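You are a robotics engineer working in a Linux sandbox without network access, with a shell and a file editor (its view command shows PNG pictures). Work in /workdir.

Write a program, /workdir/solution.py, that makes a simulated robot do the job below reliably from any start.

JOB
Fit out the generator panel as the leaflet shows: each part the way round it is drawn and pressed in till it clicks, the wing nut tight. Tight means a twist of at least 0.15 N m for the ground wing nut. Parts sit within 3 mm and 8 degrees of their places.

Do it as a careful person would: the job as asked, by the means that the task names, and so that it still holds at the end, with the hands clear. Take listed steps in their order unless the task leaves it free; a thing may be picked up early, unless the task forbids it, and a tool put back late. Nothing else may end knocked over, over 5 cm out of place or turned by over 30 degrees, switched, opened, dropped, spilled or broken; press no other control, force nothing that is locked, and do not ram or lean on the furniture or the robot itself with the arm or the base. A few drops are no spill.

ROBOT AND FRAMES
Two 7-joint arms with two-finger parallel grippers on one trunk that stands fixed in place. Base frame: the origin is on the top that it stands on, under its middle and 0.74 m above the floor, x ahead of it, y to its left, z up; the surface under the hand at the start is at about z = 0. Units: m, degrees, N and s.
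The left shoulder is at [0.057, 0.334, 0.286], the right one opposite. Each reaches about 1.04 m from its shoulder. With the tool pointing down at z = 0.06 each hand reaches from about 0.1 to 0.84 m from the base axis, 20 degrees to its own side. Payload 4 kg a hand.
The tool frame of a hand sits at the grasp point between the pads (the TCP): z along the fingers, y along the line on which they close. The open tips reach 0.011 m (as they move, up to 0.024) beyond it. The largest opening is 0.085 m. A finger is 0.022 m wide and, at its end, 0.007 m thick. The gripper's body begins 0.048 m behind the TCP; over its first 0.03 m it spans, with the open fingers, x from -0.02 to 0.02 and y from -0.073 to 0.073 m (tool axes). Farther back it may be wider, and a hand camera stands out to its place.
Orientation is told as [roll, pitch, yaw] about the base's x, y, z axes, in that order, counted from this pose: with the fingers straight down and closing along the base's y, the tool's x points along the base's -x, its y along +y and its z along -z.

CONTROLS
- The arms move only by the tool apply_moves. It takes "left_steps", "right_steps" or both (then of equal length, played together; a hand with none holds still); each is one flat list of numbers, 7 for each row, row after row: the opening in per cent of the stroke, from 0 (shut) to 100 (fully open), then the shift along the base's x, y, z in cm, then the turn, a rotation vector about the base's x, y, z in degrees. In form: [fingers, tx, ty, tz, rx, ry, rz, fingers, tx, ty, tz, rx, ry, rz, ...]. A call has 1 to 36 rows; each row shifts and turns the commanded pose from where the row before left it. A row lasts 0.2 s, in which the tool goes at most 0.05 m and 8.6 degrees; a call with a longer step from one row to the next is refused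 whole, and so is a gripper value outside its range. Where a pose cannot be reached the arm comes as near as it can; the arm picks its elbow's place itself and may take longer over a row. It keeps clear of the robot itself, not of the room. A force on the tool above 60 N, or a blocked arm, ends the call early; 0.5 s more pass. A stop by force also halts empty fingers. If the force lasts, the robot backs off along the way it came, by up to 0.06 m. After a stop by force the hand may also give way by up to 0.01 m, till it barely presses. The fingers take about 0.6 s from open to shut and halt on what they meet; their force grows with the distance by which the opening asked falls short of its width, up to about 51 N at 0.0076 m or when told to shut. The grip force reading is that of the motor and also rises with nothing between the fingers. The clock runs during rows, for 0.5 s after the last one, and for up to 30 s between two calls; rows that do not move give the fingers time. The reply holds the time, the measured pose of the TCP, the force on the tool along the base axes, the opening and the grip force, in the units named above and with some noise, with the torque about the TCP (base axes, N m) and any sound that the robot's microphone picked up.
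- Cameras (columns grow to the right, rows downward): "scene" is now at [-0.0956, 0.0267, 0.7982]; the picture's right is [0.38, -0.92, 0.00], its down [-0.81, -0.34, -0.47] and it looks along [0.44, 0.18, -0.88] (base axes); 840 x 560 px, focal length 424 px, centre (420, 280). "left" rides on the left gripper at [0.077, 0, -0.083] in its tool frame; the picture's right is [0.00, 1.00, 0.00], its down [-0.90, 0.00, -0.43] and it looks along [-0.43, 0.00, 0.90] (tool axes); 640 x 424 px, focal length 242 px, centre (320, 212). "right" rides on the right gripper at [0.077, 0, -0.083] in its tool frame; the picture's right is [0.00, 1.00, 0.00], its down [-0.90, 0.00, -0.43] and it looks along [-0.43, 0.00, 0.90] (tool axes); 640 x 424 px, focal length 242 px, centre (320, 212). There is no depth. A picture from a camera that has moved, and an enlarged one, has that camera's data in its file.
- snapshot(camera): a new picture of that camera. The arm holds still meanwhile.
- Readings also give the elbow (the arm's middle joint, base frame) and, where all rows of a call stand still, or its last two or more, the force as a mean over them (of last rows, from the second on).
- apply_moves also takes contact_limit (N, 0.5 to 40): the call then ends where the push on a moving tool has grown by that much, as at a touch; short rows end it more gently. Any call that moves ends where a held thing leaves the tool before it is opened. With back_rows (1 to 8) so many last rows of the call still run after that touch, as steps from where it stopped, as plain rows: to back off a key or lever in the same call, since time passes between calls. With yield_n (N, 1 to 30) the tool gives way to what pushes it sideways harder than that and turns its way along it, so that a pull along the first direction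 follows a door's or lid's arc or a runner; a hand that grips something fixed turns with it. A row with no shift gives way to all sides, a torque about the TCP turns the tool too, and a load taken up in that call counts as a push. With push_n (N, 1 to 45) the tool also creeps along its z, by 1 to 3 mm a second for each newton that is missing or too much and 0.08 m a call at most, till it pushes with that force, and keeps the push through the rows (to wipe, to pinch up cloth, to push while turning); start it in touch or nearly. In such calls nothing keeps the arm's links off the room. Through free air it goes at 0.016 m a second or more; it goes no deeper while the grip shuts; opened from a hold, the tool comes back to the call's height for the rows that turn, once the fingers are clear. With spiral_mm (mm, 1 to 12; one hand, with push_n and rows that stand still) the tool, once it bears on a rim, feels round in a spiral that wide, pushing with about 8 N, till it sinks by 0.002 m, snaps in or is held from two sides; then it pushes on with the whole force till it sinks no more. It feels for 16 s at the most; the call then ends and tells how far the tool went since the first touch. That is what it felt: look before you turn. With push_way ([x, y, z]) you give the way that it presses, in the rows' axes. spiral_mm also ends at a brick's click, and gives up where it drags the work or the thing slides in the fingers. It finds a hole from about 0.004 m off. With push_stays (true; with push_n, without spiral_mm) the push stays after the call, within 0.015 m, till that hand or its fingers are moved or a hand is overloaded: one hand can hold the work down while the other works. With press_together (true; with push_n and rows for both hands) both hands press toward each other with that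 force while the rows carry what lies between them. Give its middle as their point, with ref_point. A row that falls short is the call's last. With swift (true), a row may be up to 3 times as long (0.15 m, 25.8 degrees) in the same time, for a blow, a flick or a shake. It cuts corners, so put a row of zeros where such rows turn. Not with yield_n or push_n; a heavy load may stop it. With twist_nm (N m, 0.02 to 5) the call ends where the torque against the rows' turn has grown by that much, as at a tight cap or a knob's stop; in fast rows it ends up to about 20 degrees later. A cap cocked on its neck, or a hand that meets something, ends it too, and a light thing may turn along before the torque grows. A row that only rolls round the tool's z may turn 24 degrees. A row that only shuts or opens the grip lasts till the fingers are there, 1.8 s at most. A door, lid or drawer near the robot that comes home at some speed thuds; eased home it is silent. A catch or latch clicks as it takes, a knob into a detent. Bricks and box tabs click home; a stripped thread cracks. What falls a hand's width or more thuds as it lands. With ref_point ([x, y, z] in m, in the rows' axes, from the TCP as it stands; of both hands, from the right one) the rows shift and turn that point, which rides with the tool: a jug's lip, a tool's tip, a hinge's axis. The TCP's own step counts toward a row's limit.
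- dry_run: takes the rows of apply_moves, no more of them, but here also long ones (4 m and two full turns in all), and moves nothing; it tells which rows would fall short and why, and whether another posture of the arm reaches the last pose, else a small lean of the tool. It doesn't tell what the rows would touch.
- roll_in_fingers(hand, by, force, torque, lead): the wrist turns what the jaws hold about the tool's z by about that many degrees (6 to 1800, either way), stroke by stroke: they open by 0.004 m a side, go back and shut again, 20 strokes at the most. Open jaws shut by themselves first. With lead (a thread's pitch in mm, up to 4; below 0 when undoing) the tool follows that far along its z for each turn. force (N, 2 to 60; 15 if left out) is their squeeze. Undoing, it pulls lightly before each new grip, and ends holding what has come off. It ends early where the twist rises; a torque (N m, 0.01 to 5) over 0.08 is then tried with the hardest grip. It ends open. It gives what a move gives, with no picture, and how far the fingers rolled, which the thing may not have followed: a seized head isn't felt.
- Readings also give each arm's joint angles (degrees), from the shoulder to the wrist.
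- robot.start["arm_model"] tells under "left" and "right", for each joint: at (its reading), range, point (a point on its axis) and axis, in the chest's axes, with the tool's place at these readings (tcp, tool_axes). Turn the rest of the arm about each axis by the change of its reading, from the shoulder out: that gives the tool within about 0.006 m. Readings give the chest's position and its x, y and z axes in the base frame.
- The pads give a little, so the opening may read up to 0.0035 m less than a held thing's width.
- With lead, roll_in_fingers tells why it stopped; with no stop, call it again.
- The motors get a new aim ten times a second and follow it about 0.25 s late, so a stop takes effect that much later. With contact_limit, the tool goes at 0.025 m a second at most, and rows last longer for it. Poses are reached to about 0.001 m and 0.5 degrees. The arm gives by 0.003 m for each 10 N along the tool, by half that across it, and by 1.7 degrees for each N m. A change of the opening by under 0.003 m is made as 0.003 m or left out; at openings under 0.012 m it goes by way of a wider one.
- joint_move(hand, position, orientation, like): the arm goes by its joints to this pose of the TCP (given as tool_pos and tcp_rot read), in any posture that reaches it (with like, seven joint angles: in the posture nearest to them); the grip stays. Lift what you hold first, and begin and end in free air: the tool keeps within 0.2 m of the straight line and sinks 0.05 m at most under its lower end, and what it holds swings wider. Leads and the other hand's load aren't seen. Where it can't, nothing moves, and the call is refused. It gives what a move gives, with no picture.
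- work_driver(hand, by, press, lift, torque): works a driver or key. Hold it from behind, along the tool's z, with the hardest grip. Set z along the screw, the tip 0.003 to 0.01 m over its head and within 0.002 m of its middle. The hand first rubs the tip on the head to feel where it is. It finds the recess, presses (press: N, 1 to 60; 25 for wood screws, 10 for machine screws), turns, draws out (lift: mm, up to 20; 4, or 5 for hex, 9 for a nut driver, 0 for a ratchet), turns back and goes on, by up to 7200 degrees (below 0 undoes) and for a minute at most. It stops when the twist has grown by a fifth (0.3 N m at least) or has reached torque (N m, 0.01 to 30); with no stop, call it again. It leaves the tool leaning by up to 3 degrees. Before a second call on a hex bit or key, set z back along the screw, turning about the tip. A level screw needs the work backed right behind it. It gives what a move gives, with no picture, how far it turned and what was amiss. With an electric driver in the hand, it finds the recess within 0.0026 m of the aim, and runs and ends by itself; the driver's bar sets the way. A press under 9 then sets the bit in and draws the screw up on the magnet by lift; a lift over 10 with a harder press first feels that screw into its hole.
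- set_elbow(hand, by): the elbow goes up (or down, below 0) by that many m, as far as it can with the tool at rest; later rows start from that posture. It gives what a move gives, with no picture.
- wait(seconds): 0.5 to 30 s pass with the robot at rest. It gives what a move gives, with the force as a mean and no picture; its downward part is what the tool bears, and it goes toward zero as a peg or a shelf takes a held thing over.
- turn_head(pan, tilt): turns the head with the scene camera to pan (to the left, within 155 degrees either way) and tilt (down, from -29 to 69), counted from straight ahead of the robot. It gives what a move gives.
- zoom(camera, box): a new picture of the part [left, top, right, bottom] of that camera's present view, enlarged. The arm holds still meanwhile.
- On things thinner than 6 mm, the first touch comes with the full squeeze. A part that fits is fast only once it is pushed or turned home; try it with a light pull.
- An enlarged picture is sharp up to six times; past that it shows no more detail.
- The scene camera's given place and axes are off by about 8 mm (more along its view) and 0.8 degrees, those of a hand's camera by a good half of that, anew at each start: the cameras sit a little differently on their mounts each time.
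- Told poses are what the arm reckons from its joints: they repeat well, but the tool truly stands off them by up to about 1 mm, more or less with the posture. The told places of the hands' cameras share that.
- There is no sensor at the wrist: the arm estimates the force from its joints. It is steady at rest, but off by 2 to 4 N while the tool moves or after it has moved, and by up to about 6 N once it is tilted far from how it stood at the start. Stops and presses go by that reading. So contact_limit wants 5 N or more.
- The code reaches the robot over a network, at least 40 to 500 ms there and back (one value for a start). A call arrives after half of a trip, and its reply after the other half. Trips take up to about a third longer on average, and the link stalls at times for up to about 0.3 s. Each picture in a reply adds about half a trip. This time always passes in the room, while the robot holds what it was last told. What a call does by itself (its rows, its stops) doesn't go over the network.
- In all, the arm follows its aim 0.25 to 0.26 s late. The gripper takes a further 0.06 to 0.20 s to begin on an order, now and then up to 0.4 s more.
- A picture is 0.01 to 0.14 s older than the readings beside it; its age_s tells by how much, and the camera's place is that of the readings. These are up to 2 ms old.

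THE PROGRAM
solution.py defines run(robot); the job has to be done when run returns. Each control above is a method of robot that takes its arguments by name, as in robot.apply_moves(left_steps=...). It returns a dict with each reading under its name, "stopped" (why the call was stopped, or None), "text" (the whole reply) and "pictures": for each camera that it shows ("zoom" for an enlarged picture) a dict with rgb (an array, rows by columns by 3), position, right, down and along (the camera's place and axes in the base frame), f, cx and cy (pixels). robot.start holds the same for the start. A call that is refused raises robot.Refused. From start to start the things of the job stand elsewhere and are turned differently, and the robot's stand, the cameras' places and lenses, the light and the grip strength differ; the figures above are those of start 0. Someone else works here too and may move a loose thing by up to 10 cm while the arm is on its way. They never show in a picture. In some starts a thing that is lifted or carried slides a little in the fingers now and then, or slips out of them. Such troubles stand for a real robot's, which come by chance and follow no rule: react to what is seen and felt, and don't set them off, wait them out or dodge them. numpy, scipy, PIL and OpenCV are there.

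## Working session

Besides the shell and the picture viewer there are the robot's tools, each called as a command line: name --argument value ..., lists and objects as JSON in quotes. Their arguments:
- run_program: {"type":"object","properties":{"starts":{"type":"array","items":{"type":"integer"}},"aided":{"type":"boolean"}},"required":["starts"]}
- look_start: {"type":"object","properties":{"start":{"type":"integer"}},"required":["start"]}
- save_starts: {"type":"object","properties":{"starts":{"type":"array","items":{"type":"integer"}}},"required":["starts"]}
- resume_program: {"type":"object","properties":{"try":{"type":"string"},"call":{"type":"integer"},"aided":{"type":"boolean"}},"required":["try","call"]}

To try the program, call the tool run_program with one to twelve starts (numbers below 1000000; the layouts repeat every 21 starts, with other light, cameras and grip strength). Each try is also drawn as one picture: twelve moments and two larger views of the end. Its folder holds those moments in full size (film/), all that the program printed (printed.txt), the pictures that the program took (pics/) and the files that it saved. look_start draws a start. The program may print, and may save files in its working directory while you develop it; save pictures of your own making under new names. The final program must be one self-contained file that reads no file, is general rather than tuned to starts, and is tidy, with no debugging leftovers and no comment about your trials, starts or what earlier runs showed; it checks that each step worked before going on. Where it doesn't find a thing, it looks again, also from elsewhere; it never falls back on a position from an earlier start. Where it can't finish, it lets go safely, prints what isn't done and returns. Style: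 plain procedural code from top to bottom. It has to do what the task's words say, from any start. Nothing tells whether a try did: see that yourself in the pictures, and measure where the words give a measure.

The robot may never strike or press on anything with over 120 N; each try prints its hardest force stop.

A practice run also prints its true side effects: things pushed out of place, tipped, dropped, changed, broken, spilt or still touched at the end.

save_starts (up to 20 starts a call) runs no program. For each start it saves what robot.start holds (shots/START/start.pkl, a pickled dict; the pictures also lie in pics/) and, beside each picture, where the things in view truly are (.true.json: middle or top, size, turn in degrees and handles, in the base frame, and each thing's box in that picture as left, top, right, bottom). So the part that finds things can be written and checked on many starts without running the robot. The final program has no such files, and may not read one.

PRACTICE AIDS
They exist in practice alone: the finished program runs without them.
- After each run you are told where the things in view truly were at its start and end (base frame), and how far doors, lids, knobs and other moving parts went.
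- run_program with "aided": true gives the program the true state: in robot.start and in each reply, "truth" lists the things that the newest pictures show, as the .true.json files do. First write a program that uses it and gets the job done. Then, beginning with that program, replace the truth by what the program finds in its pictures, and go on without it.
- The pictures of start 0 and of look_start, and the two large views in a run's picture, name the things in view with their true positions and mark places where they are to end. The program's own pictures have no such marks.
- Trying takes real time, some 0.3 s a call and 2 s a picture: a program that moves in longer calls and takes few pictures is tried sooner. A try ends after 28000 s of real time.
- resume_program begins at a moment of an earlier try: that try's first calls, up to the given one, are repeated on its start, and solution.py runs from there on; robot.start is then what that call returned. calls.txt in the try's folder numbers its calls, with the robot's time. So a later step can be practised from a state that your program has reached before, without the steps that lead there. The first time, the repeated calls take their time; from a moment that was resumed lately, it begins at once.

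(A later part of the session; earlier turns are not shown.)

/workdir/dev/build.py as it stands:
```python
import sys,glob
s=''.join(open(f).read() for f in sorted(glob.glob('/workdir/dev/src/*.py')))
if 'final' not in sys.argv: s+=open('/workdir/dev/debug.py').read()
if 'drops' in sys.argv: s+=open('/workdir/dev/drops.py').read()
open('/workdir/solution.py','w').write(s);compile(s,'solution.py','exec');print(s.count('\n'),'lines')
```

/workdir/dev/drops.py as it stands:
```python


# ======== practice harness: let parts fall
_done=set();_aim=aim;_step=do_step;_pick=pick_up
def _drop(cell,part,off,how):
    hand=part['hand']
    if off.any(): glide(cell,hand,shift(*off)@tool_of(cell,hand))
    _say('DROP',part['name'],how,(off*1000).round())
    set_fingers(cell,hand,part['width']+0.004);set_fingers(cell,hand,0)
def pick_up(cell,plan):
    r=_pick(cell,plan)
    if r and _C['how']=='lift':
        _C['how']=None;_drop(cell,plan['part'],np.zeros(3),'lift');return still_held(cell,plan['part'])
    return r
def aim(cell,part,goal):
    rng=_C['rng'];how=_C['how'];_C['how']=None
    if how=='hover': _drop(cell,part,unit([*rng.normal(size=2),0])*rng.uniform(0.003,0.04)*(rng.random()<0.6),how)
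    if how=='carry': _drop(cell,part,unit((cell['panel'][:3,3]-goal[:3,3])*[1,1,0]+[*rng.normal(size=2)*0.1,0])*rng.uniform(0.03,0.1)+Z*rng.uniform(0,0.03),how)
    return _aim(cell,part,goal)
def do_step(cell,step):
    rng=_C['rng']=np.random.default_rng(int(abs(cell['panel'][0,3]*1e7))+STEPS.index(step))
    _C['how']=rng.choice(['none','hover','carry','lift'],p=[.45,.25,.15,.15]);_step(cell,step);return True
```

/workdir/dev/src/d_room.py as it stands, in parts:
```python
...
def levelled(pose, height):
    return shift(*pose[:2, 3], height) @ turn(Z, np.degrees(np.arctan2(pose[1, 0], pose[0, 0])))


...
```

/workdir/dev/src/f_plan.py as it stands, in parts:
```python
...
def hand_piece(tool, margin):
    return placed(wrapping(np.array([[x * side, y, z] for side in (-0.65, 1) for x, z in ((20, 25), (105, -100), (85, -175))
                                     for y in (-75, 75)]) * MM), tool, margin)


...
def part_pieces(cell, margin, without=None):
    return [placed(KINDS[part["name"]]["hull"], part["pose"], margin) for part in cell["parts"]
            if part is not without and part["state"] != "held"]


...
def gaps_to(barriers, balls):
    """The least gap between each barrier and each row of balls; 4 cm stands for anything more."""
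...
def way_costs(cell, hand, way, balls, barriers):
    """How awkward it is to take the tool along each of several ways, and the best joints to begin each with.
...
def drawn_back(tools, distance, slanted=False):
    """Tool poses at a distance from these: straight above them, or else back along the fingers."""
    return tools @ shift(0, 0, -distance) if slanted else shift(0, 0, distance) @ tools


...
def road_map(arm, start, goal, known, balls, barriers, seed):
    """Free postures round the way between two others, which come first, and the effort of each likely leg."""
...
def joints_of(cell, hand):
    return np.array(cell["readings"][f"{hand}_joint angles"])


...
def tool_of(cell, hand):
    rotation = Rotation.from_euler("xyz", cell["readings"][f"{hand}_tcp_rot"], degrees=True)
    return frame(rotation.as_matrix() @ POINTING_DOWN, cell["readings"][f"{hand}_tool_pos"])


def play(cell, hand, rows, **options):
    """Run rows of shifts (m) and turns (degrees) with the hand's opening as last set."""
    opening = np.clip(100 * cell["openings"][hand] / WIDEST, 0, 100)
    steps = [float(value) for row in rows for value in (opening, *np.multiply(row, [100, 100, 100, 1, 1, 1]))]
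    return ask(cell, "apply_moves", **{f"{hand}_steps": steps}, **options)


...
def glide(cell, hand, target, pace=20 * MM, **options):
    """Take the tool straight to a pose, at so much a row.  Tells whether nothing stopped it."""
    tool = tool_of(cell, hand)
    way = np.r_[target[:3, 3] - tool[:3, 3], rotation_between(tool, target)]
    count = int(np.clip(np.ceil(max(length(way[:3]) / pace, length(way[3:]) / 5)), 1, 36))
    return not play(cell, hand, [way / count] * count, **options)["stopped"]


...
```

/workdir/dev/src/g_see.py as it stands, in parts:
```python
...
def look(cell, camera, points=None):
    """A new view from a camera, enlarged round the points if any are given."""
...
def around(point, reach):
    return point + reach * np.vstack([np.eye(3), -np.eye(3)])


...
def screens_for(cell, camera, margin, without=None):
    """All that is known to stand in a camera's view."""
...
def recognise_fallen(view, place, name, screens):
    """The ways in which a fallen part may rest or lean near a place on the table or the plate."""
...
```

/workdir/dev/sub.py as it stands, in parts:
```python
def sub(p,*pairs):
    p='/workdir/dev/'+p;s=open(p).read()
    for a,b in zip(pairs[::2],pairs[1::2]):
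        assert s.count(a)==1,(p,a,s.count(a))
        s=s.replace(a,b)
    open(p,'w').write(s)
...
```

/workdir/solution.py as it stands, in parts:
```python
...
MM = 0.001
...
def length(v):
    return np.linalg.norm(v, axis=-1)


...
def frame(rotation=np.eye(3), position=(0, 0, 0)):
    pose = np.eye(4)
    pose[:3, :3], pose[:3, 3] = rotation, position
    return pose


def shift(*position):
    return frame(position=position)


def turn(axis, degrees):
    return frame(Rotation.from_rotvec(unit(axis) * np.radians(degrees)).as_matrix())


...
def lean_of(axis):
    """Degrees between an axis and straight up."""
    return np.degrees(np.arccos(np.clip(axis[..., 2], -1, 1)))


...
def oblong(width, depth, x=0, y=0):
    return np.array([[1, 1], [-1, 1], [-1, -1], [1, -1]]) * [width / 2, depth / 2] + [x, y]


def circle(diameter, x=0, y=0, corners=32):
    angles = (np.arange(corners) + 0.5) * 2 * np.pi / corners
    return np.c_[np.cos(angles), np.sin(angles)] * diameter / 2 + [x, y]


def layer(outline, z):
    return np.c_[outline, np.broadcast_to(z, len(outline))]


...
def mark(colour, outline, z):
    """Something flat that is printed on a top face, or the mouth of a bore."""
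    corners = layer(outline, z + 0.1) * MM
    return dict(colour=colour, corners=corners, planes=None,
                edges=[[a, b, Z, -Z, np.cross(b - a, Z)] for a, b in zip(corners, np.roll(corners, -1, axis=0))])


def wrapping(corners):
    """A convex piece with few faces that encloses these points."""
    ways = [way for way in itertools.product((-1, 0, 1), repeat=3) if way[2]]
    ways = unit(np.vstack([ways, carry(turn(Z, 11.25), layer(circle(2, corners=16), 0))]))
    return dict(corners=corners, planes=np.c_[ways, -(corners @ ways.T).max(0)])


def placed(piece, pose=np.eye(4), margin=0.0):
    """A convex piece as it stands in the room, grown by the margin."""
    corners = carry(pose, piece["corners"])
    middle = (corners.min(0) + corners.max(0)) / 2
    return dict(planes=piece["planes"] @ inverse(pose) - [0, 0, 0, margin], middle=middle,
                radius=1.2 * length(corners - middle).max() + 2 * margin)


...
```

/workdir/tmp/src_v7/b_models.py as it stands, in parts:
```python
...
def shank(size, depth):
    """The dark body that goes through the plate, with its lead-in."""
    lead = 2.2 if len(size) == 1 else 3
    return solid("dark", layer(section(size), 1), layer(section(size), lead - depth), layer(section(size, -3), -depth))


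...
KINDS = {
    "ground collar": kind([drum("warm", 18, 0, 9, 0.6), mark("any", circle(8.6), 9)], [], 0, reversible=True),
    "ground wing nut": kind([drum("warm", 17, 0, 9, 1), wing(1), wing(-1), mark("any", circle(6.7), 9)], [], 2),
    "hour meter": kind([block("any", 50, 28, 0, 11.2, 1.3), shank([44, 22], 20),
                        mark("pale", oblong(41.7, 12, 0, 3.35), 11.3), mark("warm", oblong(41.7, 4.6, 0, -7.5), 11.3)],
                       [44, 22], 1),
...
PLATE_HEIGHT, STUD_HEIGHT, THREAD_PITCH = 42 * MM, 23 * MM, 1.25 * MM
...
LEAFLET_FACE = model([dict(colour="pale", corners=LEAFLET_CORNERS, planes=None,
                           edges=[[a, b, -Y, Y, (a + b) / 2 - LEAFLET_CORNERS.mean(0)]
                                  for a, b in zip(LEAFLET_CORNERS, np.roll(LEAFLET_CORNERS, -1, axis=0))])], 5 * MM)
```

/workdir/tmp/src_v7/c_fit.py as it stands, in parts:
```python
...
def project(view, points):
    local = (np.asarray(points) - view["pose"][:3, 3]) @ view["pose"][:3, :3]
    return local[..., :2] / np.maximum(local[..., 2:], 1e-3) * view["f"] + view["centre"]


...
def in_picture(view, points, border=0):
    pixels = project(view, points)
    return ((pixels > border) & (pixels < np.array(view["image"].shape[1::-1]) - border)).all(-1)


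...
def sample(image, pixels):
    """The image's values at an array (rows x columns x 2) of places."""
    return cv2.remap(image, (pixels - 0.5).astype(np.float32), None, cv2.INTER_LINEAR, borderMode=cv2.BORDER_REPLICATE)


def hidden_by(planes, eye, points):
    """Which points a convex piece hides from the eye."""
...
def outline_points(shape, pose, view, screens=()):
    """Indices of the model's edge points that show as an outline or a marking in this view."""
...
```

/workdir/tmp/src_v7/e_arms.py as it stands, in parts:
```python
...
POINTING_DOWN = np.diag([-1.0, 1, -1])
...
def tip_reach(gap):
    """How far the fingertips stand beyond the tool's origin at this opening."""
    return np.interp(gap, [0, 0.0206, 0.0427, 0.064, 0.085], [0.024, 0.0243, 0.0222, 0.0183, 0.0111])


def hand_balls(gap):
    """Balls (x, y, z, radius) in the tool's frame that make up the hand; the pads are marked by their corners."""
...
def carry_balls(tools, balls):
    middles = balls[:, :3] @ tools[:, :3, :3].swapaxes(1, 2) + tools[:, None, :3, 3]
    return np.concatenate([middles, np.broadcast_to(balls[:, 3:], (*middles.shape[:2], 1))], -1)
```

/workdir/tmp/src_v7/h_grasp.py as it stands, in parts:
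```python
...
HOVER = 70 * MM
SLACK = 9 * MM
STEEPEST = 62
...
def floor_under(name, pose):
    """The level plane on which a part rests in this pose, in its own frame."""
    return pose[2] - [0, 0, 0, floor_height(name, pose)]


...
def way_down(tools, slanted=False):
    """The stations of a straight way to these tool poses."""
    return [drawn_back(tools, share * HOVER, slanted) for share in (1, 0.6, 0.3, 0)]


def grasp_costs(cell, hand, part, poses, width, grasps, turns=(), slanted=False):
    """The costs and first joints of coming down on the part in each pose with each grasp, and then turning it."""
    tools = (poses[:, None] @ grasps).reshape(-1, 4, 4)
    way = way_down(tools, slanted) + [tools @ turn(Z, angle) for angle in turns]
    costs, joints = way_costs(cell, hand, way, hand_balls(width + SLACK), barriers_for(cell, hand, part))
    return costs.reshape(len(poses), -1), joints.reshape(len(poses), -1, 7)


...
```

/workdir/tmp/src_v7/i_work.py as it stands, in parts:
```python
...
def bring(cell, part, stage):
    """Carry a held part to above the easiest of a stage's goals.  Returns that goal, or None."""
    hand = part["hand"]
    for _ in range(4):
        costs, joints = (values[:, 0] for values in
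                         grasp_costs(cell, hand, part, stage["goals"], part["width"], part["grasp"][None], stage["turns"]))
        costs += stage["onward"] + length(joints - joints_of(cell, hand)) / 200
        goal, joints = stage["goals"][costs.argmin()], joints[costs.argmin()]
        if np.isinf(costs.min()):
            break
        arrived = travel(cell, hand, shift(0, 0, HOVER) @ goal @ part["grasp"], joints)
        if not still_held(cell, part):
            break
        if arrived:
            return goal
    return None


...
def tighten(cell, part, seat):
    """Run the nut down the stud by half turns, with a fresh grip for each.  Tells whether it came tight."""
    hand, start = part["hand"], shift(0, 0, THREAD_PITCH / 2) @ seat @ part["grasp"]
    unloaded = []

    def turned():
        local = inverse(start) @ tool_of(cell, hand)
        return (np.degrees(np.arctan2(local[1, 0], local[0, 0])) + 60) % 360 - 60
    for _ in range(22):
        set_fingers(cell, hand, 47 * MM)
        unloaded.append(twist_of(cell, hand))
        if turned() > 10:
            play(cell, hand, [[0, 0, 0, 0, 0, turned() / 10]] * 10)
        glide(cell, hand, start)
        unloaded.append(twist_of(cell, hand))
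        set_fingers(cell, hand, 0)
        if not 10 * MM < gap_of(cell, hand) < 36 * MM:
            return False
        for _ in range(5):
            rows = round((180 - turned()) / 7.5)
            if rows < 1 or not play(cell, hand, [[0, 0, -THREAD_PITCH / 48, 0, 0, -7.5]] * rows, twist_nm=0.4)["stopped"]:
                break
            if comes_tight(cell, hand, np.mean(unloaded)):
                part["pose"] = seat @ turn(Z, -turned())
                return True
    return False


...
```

```bash
cd /workdir/dev; cp -r src ../tmp/src_v8; python3 build.py final; cd ..; awk 'length>120{print FILENAME":"FNR": "length}' dev/src/*.py | awk '{print $1 $2}' | tr '\n' ' '; echo; python3 - <<'EOF'
import ast,re,collections
s=open('/workdir/solution.py').read();t=ast.parse(s)
names=collections.Counter(n.id for n in ast.walk(t) if isinstance(n,ast.Name) and isinstance(n.ctx,ast.Load))
top=[n.name for n in t.body if isinstance(n,ast.FunctionDef)]+[x.id for n in t.body if isinstance(n,ast.Assign) for g in n.targets for x in ast.walk(g) if isinstance(x,ast.Name)]
print('unused',[n for n in top if not names[n]],'dups',[n for n,c in collections.Counter(top).items() if c>1])
for f in ast.walk(t):
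    if isinstance(f,ast.FunctionDef):
        st={n.id for n in ast.walk(f) if isinstance(n,ast.Name) and isinstance(n.ctx,ast.Store)}|{a.arg for a in f.args.args}
        ld={n.id for n in ast.walk(f) if isinstance(n,ast.Name) and isinstance(n.ctx,ast.Load)}
        u=st-ld-{'_'}
        if u: print(f.name,u)
print(len([n for n in t.body if isinstance(n,ast.FunctionDef)]),'functions')
print(re.findall(r'#.*',s))
EOF
```

```text
2126 lines
dev/src/b_models.py:41:124 dev/src/b_models.py:49:122 dev/src/b_models.py:93:124 dev/src/b_models.py:100:122 dev/src/c_fit.py:57:122 dev/src/c_fit.py:120:124 dev/src/d_room.py:8:122 dev/src/d_room.py:61:121 dev/src/d_room.py:66:132 dev/src/d_room.py:93:125 dev/src/e_arms.py:45:125 dev/src/e_arms.py:97:127 dev/src/f_plan.py:21:124 dev/src/f_plan.py:42:121 dev/src/f_plan.py:94:127 dev/src/f_plan.py:158:121 dev/src/f_plan.py:239:121 dev/src/g_see.py:102:124 dev/src/g_see.py:353:124 dev/src/g_see.py:442:121 dev/src/h_grasp.py:69:125 dev/src/h_grasp.py:80:129 dev/src/h_grasp.py:129:126 dev/src/h_grasp.py:179:122 dev/src/h_grasp.py:189:122 dev/src/h_grasp.py:194:123 dev/src/h_grasp.py:212:134 dev/src/h_grasp.py:213:121 dev/src/h_grasp.py:220:124 dev/src/i_work.py:81:123 dev/src/i_work.py:136:122 dev/src/i_work.py:308:122 
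unused ['run'] dups []
181 functions
['# ---------------------------------------------------------------- geometry', '# ---------------------------------------------------------------- shapes', '# ---------------------------------------------------------------- the things of the job', "# A part's origin is the middle of the face that it sits on once it is fitted, and its axes are then", "# the panel's: x to the reader's right, y away from the reader, z up.", '# roll on to the face that lies under the centre of weight', '# these mirror what is round them, so less of their outline shows', "# The leaflet's steps in their order: the part, and its seat from the middle of the plate's top (mm).", "# N m: the 0.15 that the job asks for, and room for the error of the arm's reading", '# The leaflet is a card that stands like a tent; its origin is the middle of its foot.', '# ---------------------------------------------------------------- laying a model over a picture', '# ---------------------------------------------------------------- finding the panel, the wall and the leaflet', '# ---------------------------------------------------------------- the arms and the room that they need', '# so that the wrist is never turned right over', '# ---------------------------------------------------------------- moving', '# ---------------------------------------------------------------- finding the parts', '# ---------------------------------------------------------------- the first look round', '# ---------------------------------------------------------------- choosing how to take a part', '# A part gets to its seat by one errand or several.  Each errand ends at a stage: a set of poses in', '# which the part may be left, with what it would cost to go on from each.', '# ----------------------------------------------------------------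 handling a part', '# ---------------------------------------------------------------- fitting a part', '# ---------------------------------------------------------------- the job']
```

```bash
cd /workdir; cp solution.py tmp/before_wrap.py; awk 'length>120{print FILENAME":"FNR":"$0}' dev/src/*.py | sed 's/dev.src.//'
```

```text
b_models.py:41:    centre = np.average([piece.mean(0) for piece in solids], axis=0, weights=[ConvexHull(piece).volume for piece in solids])
b_models.py:49:            down = planes[(-(planes @ [*centre + off * MM * Z, 1]) / np.maximum(planes[:, :3] @ down, 1e-6)).argmin(), :3]
b_models.py:93:                           mark("dark", oblong(2.7, 10.4, -6.4, 4.3), 11.2), mark("dark", oblong(2.7, 8.5, 6.4, 4.3), 11.2),
b_models.py:100:    "dust cap": kind([solid("dark", layer(circle(27), 0), layer(circle(27), 8.5), layer(circle(24), 10)), shank([18], 8)],
c_fit.py:57:            chosen = chosen[(shape["owner"][chosen] == index) | ~hidden_by(piece["planes"], eye, shape["points"][chosen])]
c_fit.py:120:        steps = np.vstack([best, np.repeat(best, 20, axis=0) + random.normal(size=(800, 6)) @ np.linalg.cholesky(spread).T])
d_room.py:8:    return dict(told=told, pose=nudged(told, correction), f=picture["f"], centre=np.array([picture["cx"], picture["cy"]]),
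d_room.py:61:        match = (np.clip(paler, -0.2, 0.4) * in_picture(view, outside) * sample(free, project(view, inside) / 4)).mean(1)
d_room.py:66:        fits.append((levelled(pose, 0), met * len(outline_points(LEAFLET_FACE, pose, view, screens)) / len(LEAFLET_FACE["points"])))
d_room.py:93:        return panel @ shift(*values[:2], 0) @ turn(Z, np.degrees(values[2])), dict(zip(cameras, values[3:21].reshape(3, 6)))
e_arms.py:45:    return np.stack([np.arctan2(rotations[..., 1, 2], rotations[..., 0, 2]), np.arccos(np.clip(rotations[..., 2, 2], -1, 1)),
e_arms.py:97:        balls += [[x * 11, side * (inner + out), tip - back, 0] for x in (-1, 0, 1) for out, back in ((0, 0), (7, 0), (7, 14))]
f_plan.py:21:    return placed(wrapping(np.array([[x * side, y, z] for side in (-0.65, 1) for x, z in ((20, 25), (105, -100), (85, -175))
f_plan.py:42:    return [*furniture(cell, 1 * MM), *part_pieces(cell, 0, without), *[column(arm, 0) for arm in cell["arms"].values()]]
f_plan.py:94:        each[which, posture] = np.where(gaps > 0, 3 * np.exp(-spare[which, posture] / 10) + 4 * (1 - gaps / 0.04) ** 2, np.inf)
f_plan.py:158:    stops, effort = road_map(arm, start, goal, cell["trail"][hand][-8:] if attempt % 2 else [], balls, barriers, attempt)
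f_plan.py:239:    """Raise a hand, bring it in toward its shoulder and stand the upper arm up.  That needs no knowledge of the room."""
g_see.py:102:        agreeing = {"warm": red > 1.5 * blue, "green": (green > 1.2 * red) & (green > 1.2 * blue), "blue": blue > 1.3 * red,
g_see.py:353:        guesses += recognise_fallen(look(cell, camera, around(place, 0.06)), place, name, screens_for(cell, camera, 1 * MM))
g_see.py:442:    """Find the panel, the leaflet and the wall with the head; if need be, with the arms drawn in and the head turned."""
h_grasp.py:69:    return dict(goals=np.array(goals), onward=np.zeros(count), floor=[0, 0, 1, 0], steepest=steepest, turns=turns, last=True)
h_grasp.py:80:    return dict(goals=goals, onward=np.zeros(len(goals)), floor=floor_under(name, rest), steepest=STEEPEST, turns=(), last=False)
h_grasp.py:129:    rotations = np.array([turn(Z, yaw) @ frame(POINTING_DOWN) @ turn(Y, lean) for yaw in range(0, 360, 90) for lean in leans])
h_grasp.py:179:        tools = np.array([shift(*centre) @ turn(Z, heading + half) @ turn(X, roll) @ frame(POINTING_DOWN) @ turn(Y, pitch)
h_grasp.py:189:    tools = np.array([shift(*behind) @ turn(turn(Z, bearing)[:3, 0], lean) @ turn(Z, heading + yaw) @ frame(POINTING_DOWN)
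h_grasp.py:194:    return tools[np.min([gaps_to(body, carry_balls(station, hand_balls(SLACK)))[0] for station in way_down(tools)], 0) > 0]
h_grasp.py:212:    costs, joints = way_costs(cell, hand, [*way_down(tools, slanted), *moved, drawn_back(moved[-1], HOVER, slanted)], balls, barriers)
h_grasp.py:213:    costs += onward[chosen] + lean_of(-tools[:, :3, 2]) / 20 + 2 * slanted + length(joints - joints_of(cell, hand)) / 120
h_grasp.py:220:    """The easiest way to move a part a little that is hard to grip where it lies: in a pinch, or failing that by a push."""
i_work.py:81:                         grasp_costs(cell, hand, part, stage["goals"], part["width"], part["grasp"][None], stage["turns"]))
i_work.py:136:        glide(cell, part["hand"], shift(0, 0, -part["pose"][2, 3]) @ tool_of(cell, part["hand"]), 5 * MM, contact_limit=7)
i_work.py:308:            if rows < 1 or not play(cell, hand, [[0, 0, -THREAD_PITCH / 48, 0, 0, -7.5]] * rows, twist_nm=0.4)["stopped"]:
```

```bash
cd /workdir/dev; cat > /tmp/e.py <<'EOF'
from sub import *
def brk(f,first,second,indent):
    sub('src/'+f,first+' '+second,first+'\n'+' '*indent+second)
brk('b_models.py','for piece in solids], axis=0,','weights=',24)
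sub('src/b_models.py','''            down = planes[(-(planes @ [*centre + off * MM * Z, 1]) / np.maximum(planes[:, :3] @ down, 1e-6)).argmin(), :3]
''','''            drops = -(planes @ [*centre + off * MM * Z, 1]) / np.maximum(planes[:, :3] @ down, 1e-6)
            down = planes[drops.argmin(), :3]
''')
brk('b_models.py','oblong(2.7, 10.4, -6.4, 4.3), 11.2),','mark(',27)
sub('src/b_models.py','''layer(circle(24), 10)), shank([18], 8)],
                     [], 0),''','''layer(circle(24), 10)),
                      shank([18], 8)], [], 0),''')
sub('src/c_fit.py','''            chosen = chosen[(shape["owner"][chosen] == index) | ~hidden_by(piece["planes"], eye, shape["points"][chosen])]
''','''            hidden = hidden_by(piece["planes"], eye, shape["points"][chosen])
            chosen = chosen[(shape["owner"][chosen] == index) | ~hidden]
''','''        steps = np.vstack([best, np.repeat(best, 20, axis=0) + random.normal(size=(800, 6)) @ np.linalg.cholesky(spread).T])
''','''        scatter = random.normal(size=(800, 6)) @ np.linalg.cholesky(spread).T
        steps = np.vstack([best, np.repeat(best, 20, axis=0) + scatter])
''')
brk('d_room.py','f=picture["f"],','centre=',16)
sub('src/d_room.py','''        match = (np.clip(paler, -0.2, 0.4) * in_picture(view, outside) * sample(free, project(view, inside) / 4)).mean(1)
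''','''        seen = in_picture(view, outside) * sample(free, project(view, inside) / 4)
        match = (np.clip(paler, -0.2, 0.4) * seen).mean(1)
''','''        fits.append((levelled(pose, 0), met * len(outline_points(LEAFLET_FACE, pose, view, screens)) / len(LEAFLET_FACE["points"])))
''','''        shown = len(outline_points(LEAFLET_FACE, pose, view, screens)) / len(LEAFLET_FACE["points"])
        fits.append((levelled(pose, 0), met * shown))
''','''        return panel @ shift(*values[:2], 0) @ turn(Z, np.degrees(values[2])), dict(zip(cameras, values[3:21].reshape(3, 6)))
''','''        pose = panel @ shift(*values[:2], 0) @ turn(Z, np.degrees(values[2]))
        return pose, dict(zip(cameras, values[3:21].reshape(3, 6)))
''')
brk('e_arms.py','rotations[..., 0, 2]),','np.arccos(',21)
brk('e_arms.py','tip - back, 0] for x in (-1, 0, 1)','for out, back',18)
sub('src/f_plan.py','''    return placed(wrapping(np.array([[x * side, y, z] for side in (-0.65, 1) for x, z in ((20, 25), (105, -100), (85, -175))
                                     for y in (-75, 75)]) * MM), tool, margin)
''','''    profile = (20, 25), (105, -100), (85, -175)
    corners = np.array([[x * side, y, z] for side in (-0.65, 1) for x, z in profile for y in (-75, 75)])
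    return placed(wrapping(corners * MM), tool, margin)
''','''        each[which, posture] = np.where(gaps > 0, 3 * np.exp(-spare[which, posture] / 10) + 4 * (1 - gaps / 0.04) ** 2, np.inf)
''','''        tightness = 3 * np.exp(-spare[which, posture] / 10) + 4 * (1 - gaps / 0.04) ** 2
        each[which, posture] = np.where(gaps > 0, tightness, np.inf)
''','''    stops, effort = road_map(arm, start, goal, cell["trail"][hand][-8:] if attempt % 2 else [], balls, barriers, attempt)
''','''    known = cell["trail"][hand][-8:] if attempt % 2 else []
    stops, effort = road_map(arm, start, goal, known, balls, barriers, attempt)
''','''Raise a hand, bring it in toward its shoulder and stand the upper arm up.  That needs no knowledge of the room.''',
'''Raise a hand, bring it in toward its shoulder and stand the upper arm up; the room need not be known.''')
brk('f_plan.py','*part_pieces(cell, 0, without),','*[column',12)
sub('src/g_see.py','''        agreeing = {"warm": red > 1.5 * blue, "green": (green > 1.2 * red) & (green > 1.2 * blue), "blue": blue > 1.3 * red,
                    "dark": (green < 0.85) & (colours.max(0) < 2 * colours.min(0)), "pale": colours.min(0) > 0.6,
                    "any": True}[piece["colour"]]
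''','''        agreeing = {"warm": red > 1.5 * blue, "green": (green > 1.2 * red) & (green > 1.2 * blue),
                    "blue": blue > 1.3 * red, "dark": (green < 0.85) & (colours.max(0) < 2 * colours.min(0)),
                    "pale": colours.min(0) > 0.6, "any": True}[piece["colour"]]
''','''        guesses += recognise_fallen(look(cell, camera, around(place, 0.06)), place, name, screens_for(cell, camera, 1 * MM))
''','''        view = look(cell, camera, around(place, 0.06))
        guesses += recognise_fallen(view, place, name, screens_for(cell, camera, 1 * MM))
''','Find the panel, the leaflet and the wall with the head; if need be, with the arms drawn in and the head turned.',
'Find the panel, the leaflet and the wall with the head, drawing the arms in and turning it if need be.')
brk('h_grasp.py','floor=[0, 0, 1, 0], steepest=steepest,','turns=turns',16)
brk('h_grasp.py','floor=floor_under(name, rest), steepest=STEEPEST,','turns=()',16)
brk('h_grasp.py','@ frame(POINTING_DOWN) @ turn(Y, lean)','for yaw in',26)
sub('src/h_grasp.py','''turn(X, roll) @ frame(POINTING_DOWN) @ turn(Y, pitch)
                          for half in (0, 180) for roll in (0, -askew, askew) for pitch in range(-60, 61, 15)])''',
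'''turn(X, roll) @ frame(POINTING_DOWN)
                          @ turn(Y, pitch) for half in (0, 180) for roll in (0, -askew, askew)
                          for pitch in range(-60, 61, 15)])''',
'''@ turn(Z, heading + yaw) @ frame(POINTING_DOWN)
                      @ shift(aside * MM, 0, -tip_reach(SLACK))''','''@ turn(Z, heading + yaw)
                      @ frame(POINTING_DOWN) @ shift(aside * MM, 0, -tip_reach(SLACK))''',
'''    return tools[np.min([gaps_to(body, carry_balls(station, hand_balls(SLACK)))[0] for station in way_down(tools)], 0) > 0]
''','''    gaps = [gaps_to(body, carry_balls(station, hand_balls(SLACK)))[0] for station in way_down(tools)]
    return tools[np.min(gaps, axis=0) > 0]
''','''    costs, joints = way_costs(cell, hand, [*way_down(tools, slanted), *moved, drawn_back(moved[-1], HOVER, slanted)], balls, barriers)
    costs += onward[chosen] + lean_of(-tools[:, :3, 2]) / 20 + 2 * slanted + length(joints - joints_of(cell, hand)) / 120
''','''    way = [*way_down(tools, slanted), *moved, drawn_back(moved[-1], HOVER, slanted)]
    costs, joints = way_costs(cell, hand, way, balls, barriers)
    costs += onward[chosen] + lean_of(-tools[:, :3, 2]) / 20 + 2 * slanted
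    costs += length(joints - joints_of(cell, hand)) / 120
''','The easiest way to move a part a little that is hard to grip where it lies: in a pinch, or failing that by a push.',
'The easiest way to move a part a little that is hard to grip where it lies: in a pinch, or else by a push.')
sub('src/i_work.py','''        costs, joints = (values[:, 0] for values in
                         grasp_costs(cell, hand, part, stage["goals"], part["width"], part["grasp"][None], stage["turns"]))
''','''        ways = grasp_costs(cell, hand, part, stage["goals"], part["width"], part["grasp"][None], stage["turns"])
        costs, joints = (values[:, 0] for values in ways)
''','''        glide(cell, part["hand"], shift(0, 0, -part["pose"][2, 3]) @ tool_of(cell, part["hand"]), 5 * MM, contact_limit=7)
''','''        lowered = shift(0, 0, -part["pose"][2, 3]) @ tool_of(cell, part["hand"])
        glide(cell, part["hand"], lowered, 5 * MM, contact_limit=7)
''','''            rows = round((180 - turned()) / 7.5)
            if rows < 1 or not play(cell, hand, [[0, 0, -THREAD_PITCH / 48, 0, 0, -7.5]] * rows, twist_nm=0.4)["stopped"]:
''','''            rows = [[0, 0, -THREAD_PITCH / 48, 0, 0, -7.5]] * round((180 - turned()) / 7.5)
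            if not rows or not play(cell, hand, rows, twist_nm=0.4)["stopped"]:
''')
EOF
PYTHONPATH=. python3 /tmp/e.py; python3 build.py final; cd ..; awk 'length>120{print FILENAME":"FNR":"$0}' dev/src/*.py; diff tmp/before_wrap.py solution.py | grep -c '^>' ; python3 - <<'EOF'
import importlib.util,numpy as np
def ld(p):
    s=importlib.util.spec_from_file_location('m',p);m=importlib.util.module_from_spec(s);s.loader.exec_module(m);return m
a,b=ld('/workdir/tmp/before_wrap.py'),ld('/workdir/solution.py')
print(all(np.allclose(a.KINDS[k]['rests'],b.KINDS[k]['rests']) and np.allclose(a.KINDS[k]['points'],b.KINDS[k]['points']) for k in a.KINDS), np.allclose(a.hand_piece(np.eye(4),0)['planes'],b.hand_piece(np.eye(4),0)['planes']))
EOF
rm -rf /workdir/__pycache__ /workdir/tmp/__pycache__
```

```text
2150 lines
64
True True
```

```bash
cd /workdir; ls runs/031_start100 | grep -v '^w[0-9]'; cat runs/031_start100/printed.txt | tail -5; cat dev/t_sum.py; md5sum solution.py
```

```text
calls.txt
film
film.png
log.txt
pics
printed.txt
solution.py
All parts are fitted.
import sys,glob,re
for f in sorted(glob.glob('/workdir/runs/%s_*/log.txt'%sys.argv[1])):
    L=open(f).read();print('##',f.split('/')[-2],re.findall(r'END real \d+',L),'TRACEBACK' if 'Traceback' in open(f.replace('log.txt','printed.txt')).read() else '')
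    for s in L.split('END real')[0].split('=== STEP')[1:]:
        name=re.search(r"'(.*?)'",s)[1];ok='STEP DONE' in s
        ev=[]
        if 'DROP' in s: ev.append('DROP'+re.search(r'DROP.* (\w+) \[',s)[1])
        for k,p in (('left','left the tool'),('search','search '),('sF','search False'),('noplan','plan None'),('pickF','pick_up False'),('setinF','set_in False'),('sitsF',r'sits_right w\d+ False'),('tips','fingertips'),('shunt','shunted'),('bringF','bring FAILED'),('aside','put_aside'),('swingF',r'swing \w+ False'),('REF','REFUSED'),('inhandF',r'in hand w\d+ False'),('tightF','tighten False'),('force','force on the tool (?:rose|was|went|above)|blocked'),('revF','review None'),('hunt','hunt w'),('thr','THREADED')):
            n=len(re.findall(p,s))
            if n: ev.append('%s%d'%(k,n))
        fl=re.findall(r'hunt (w\d+).*FOUND',s)
        if fl: ev.append('askew:'+fl[0]+'x%d'%len(fl))
        if ev or not ok: print('  ','ok  ' if ok else 'FAIL',name[:15].ljust(15),' '.join(ev))
ffd8729395bc48d5eed71d3d91a2d5cc  solution.py
```

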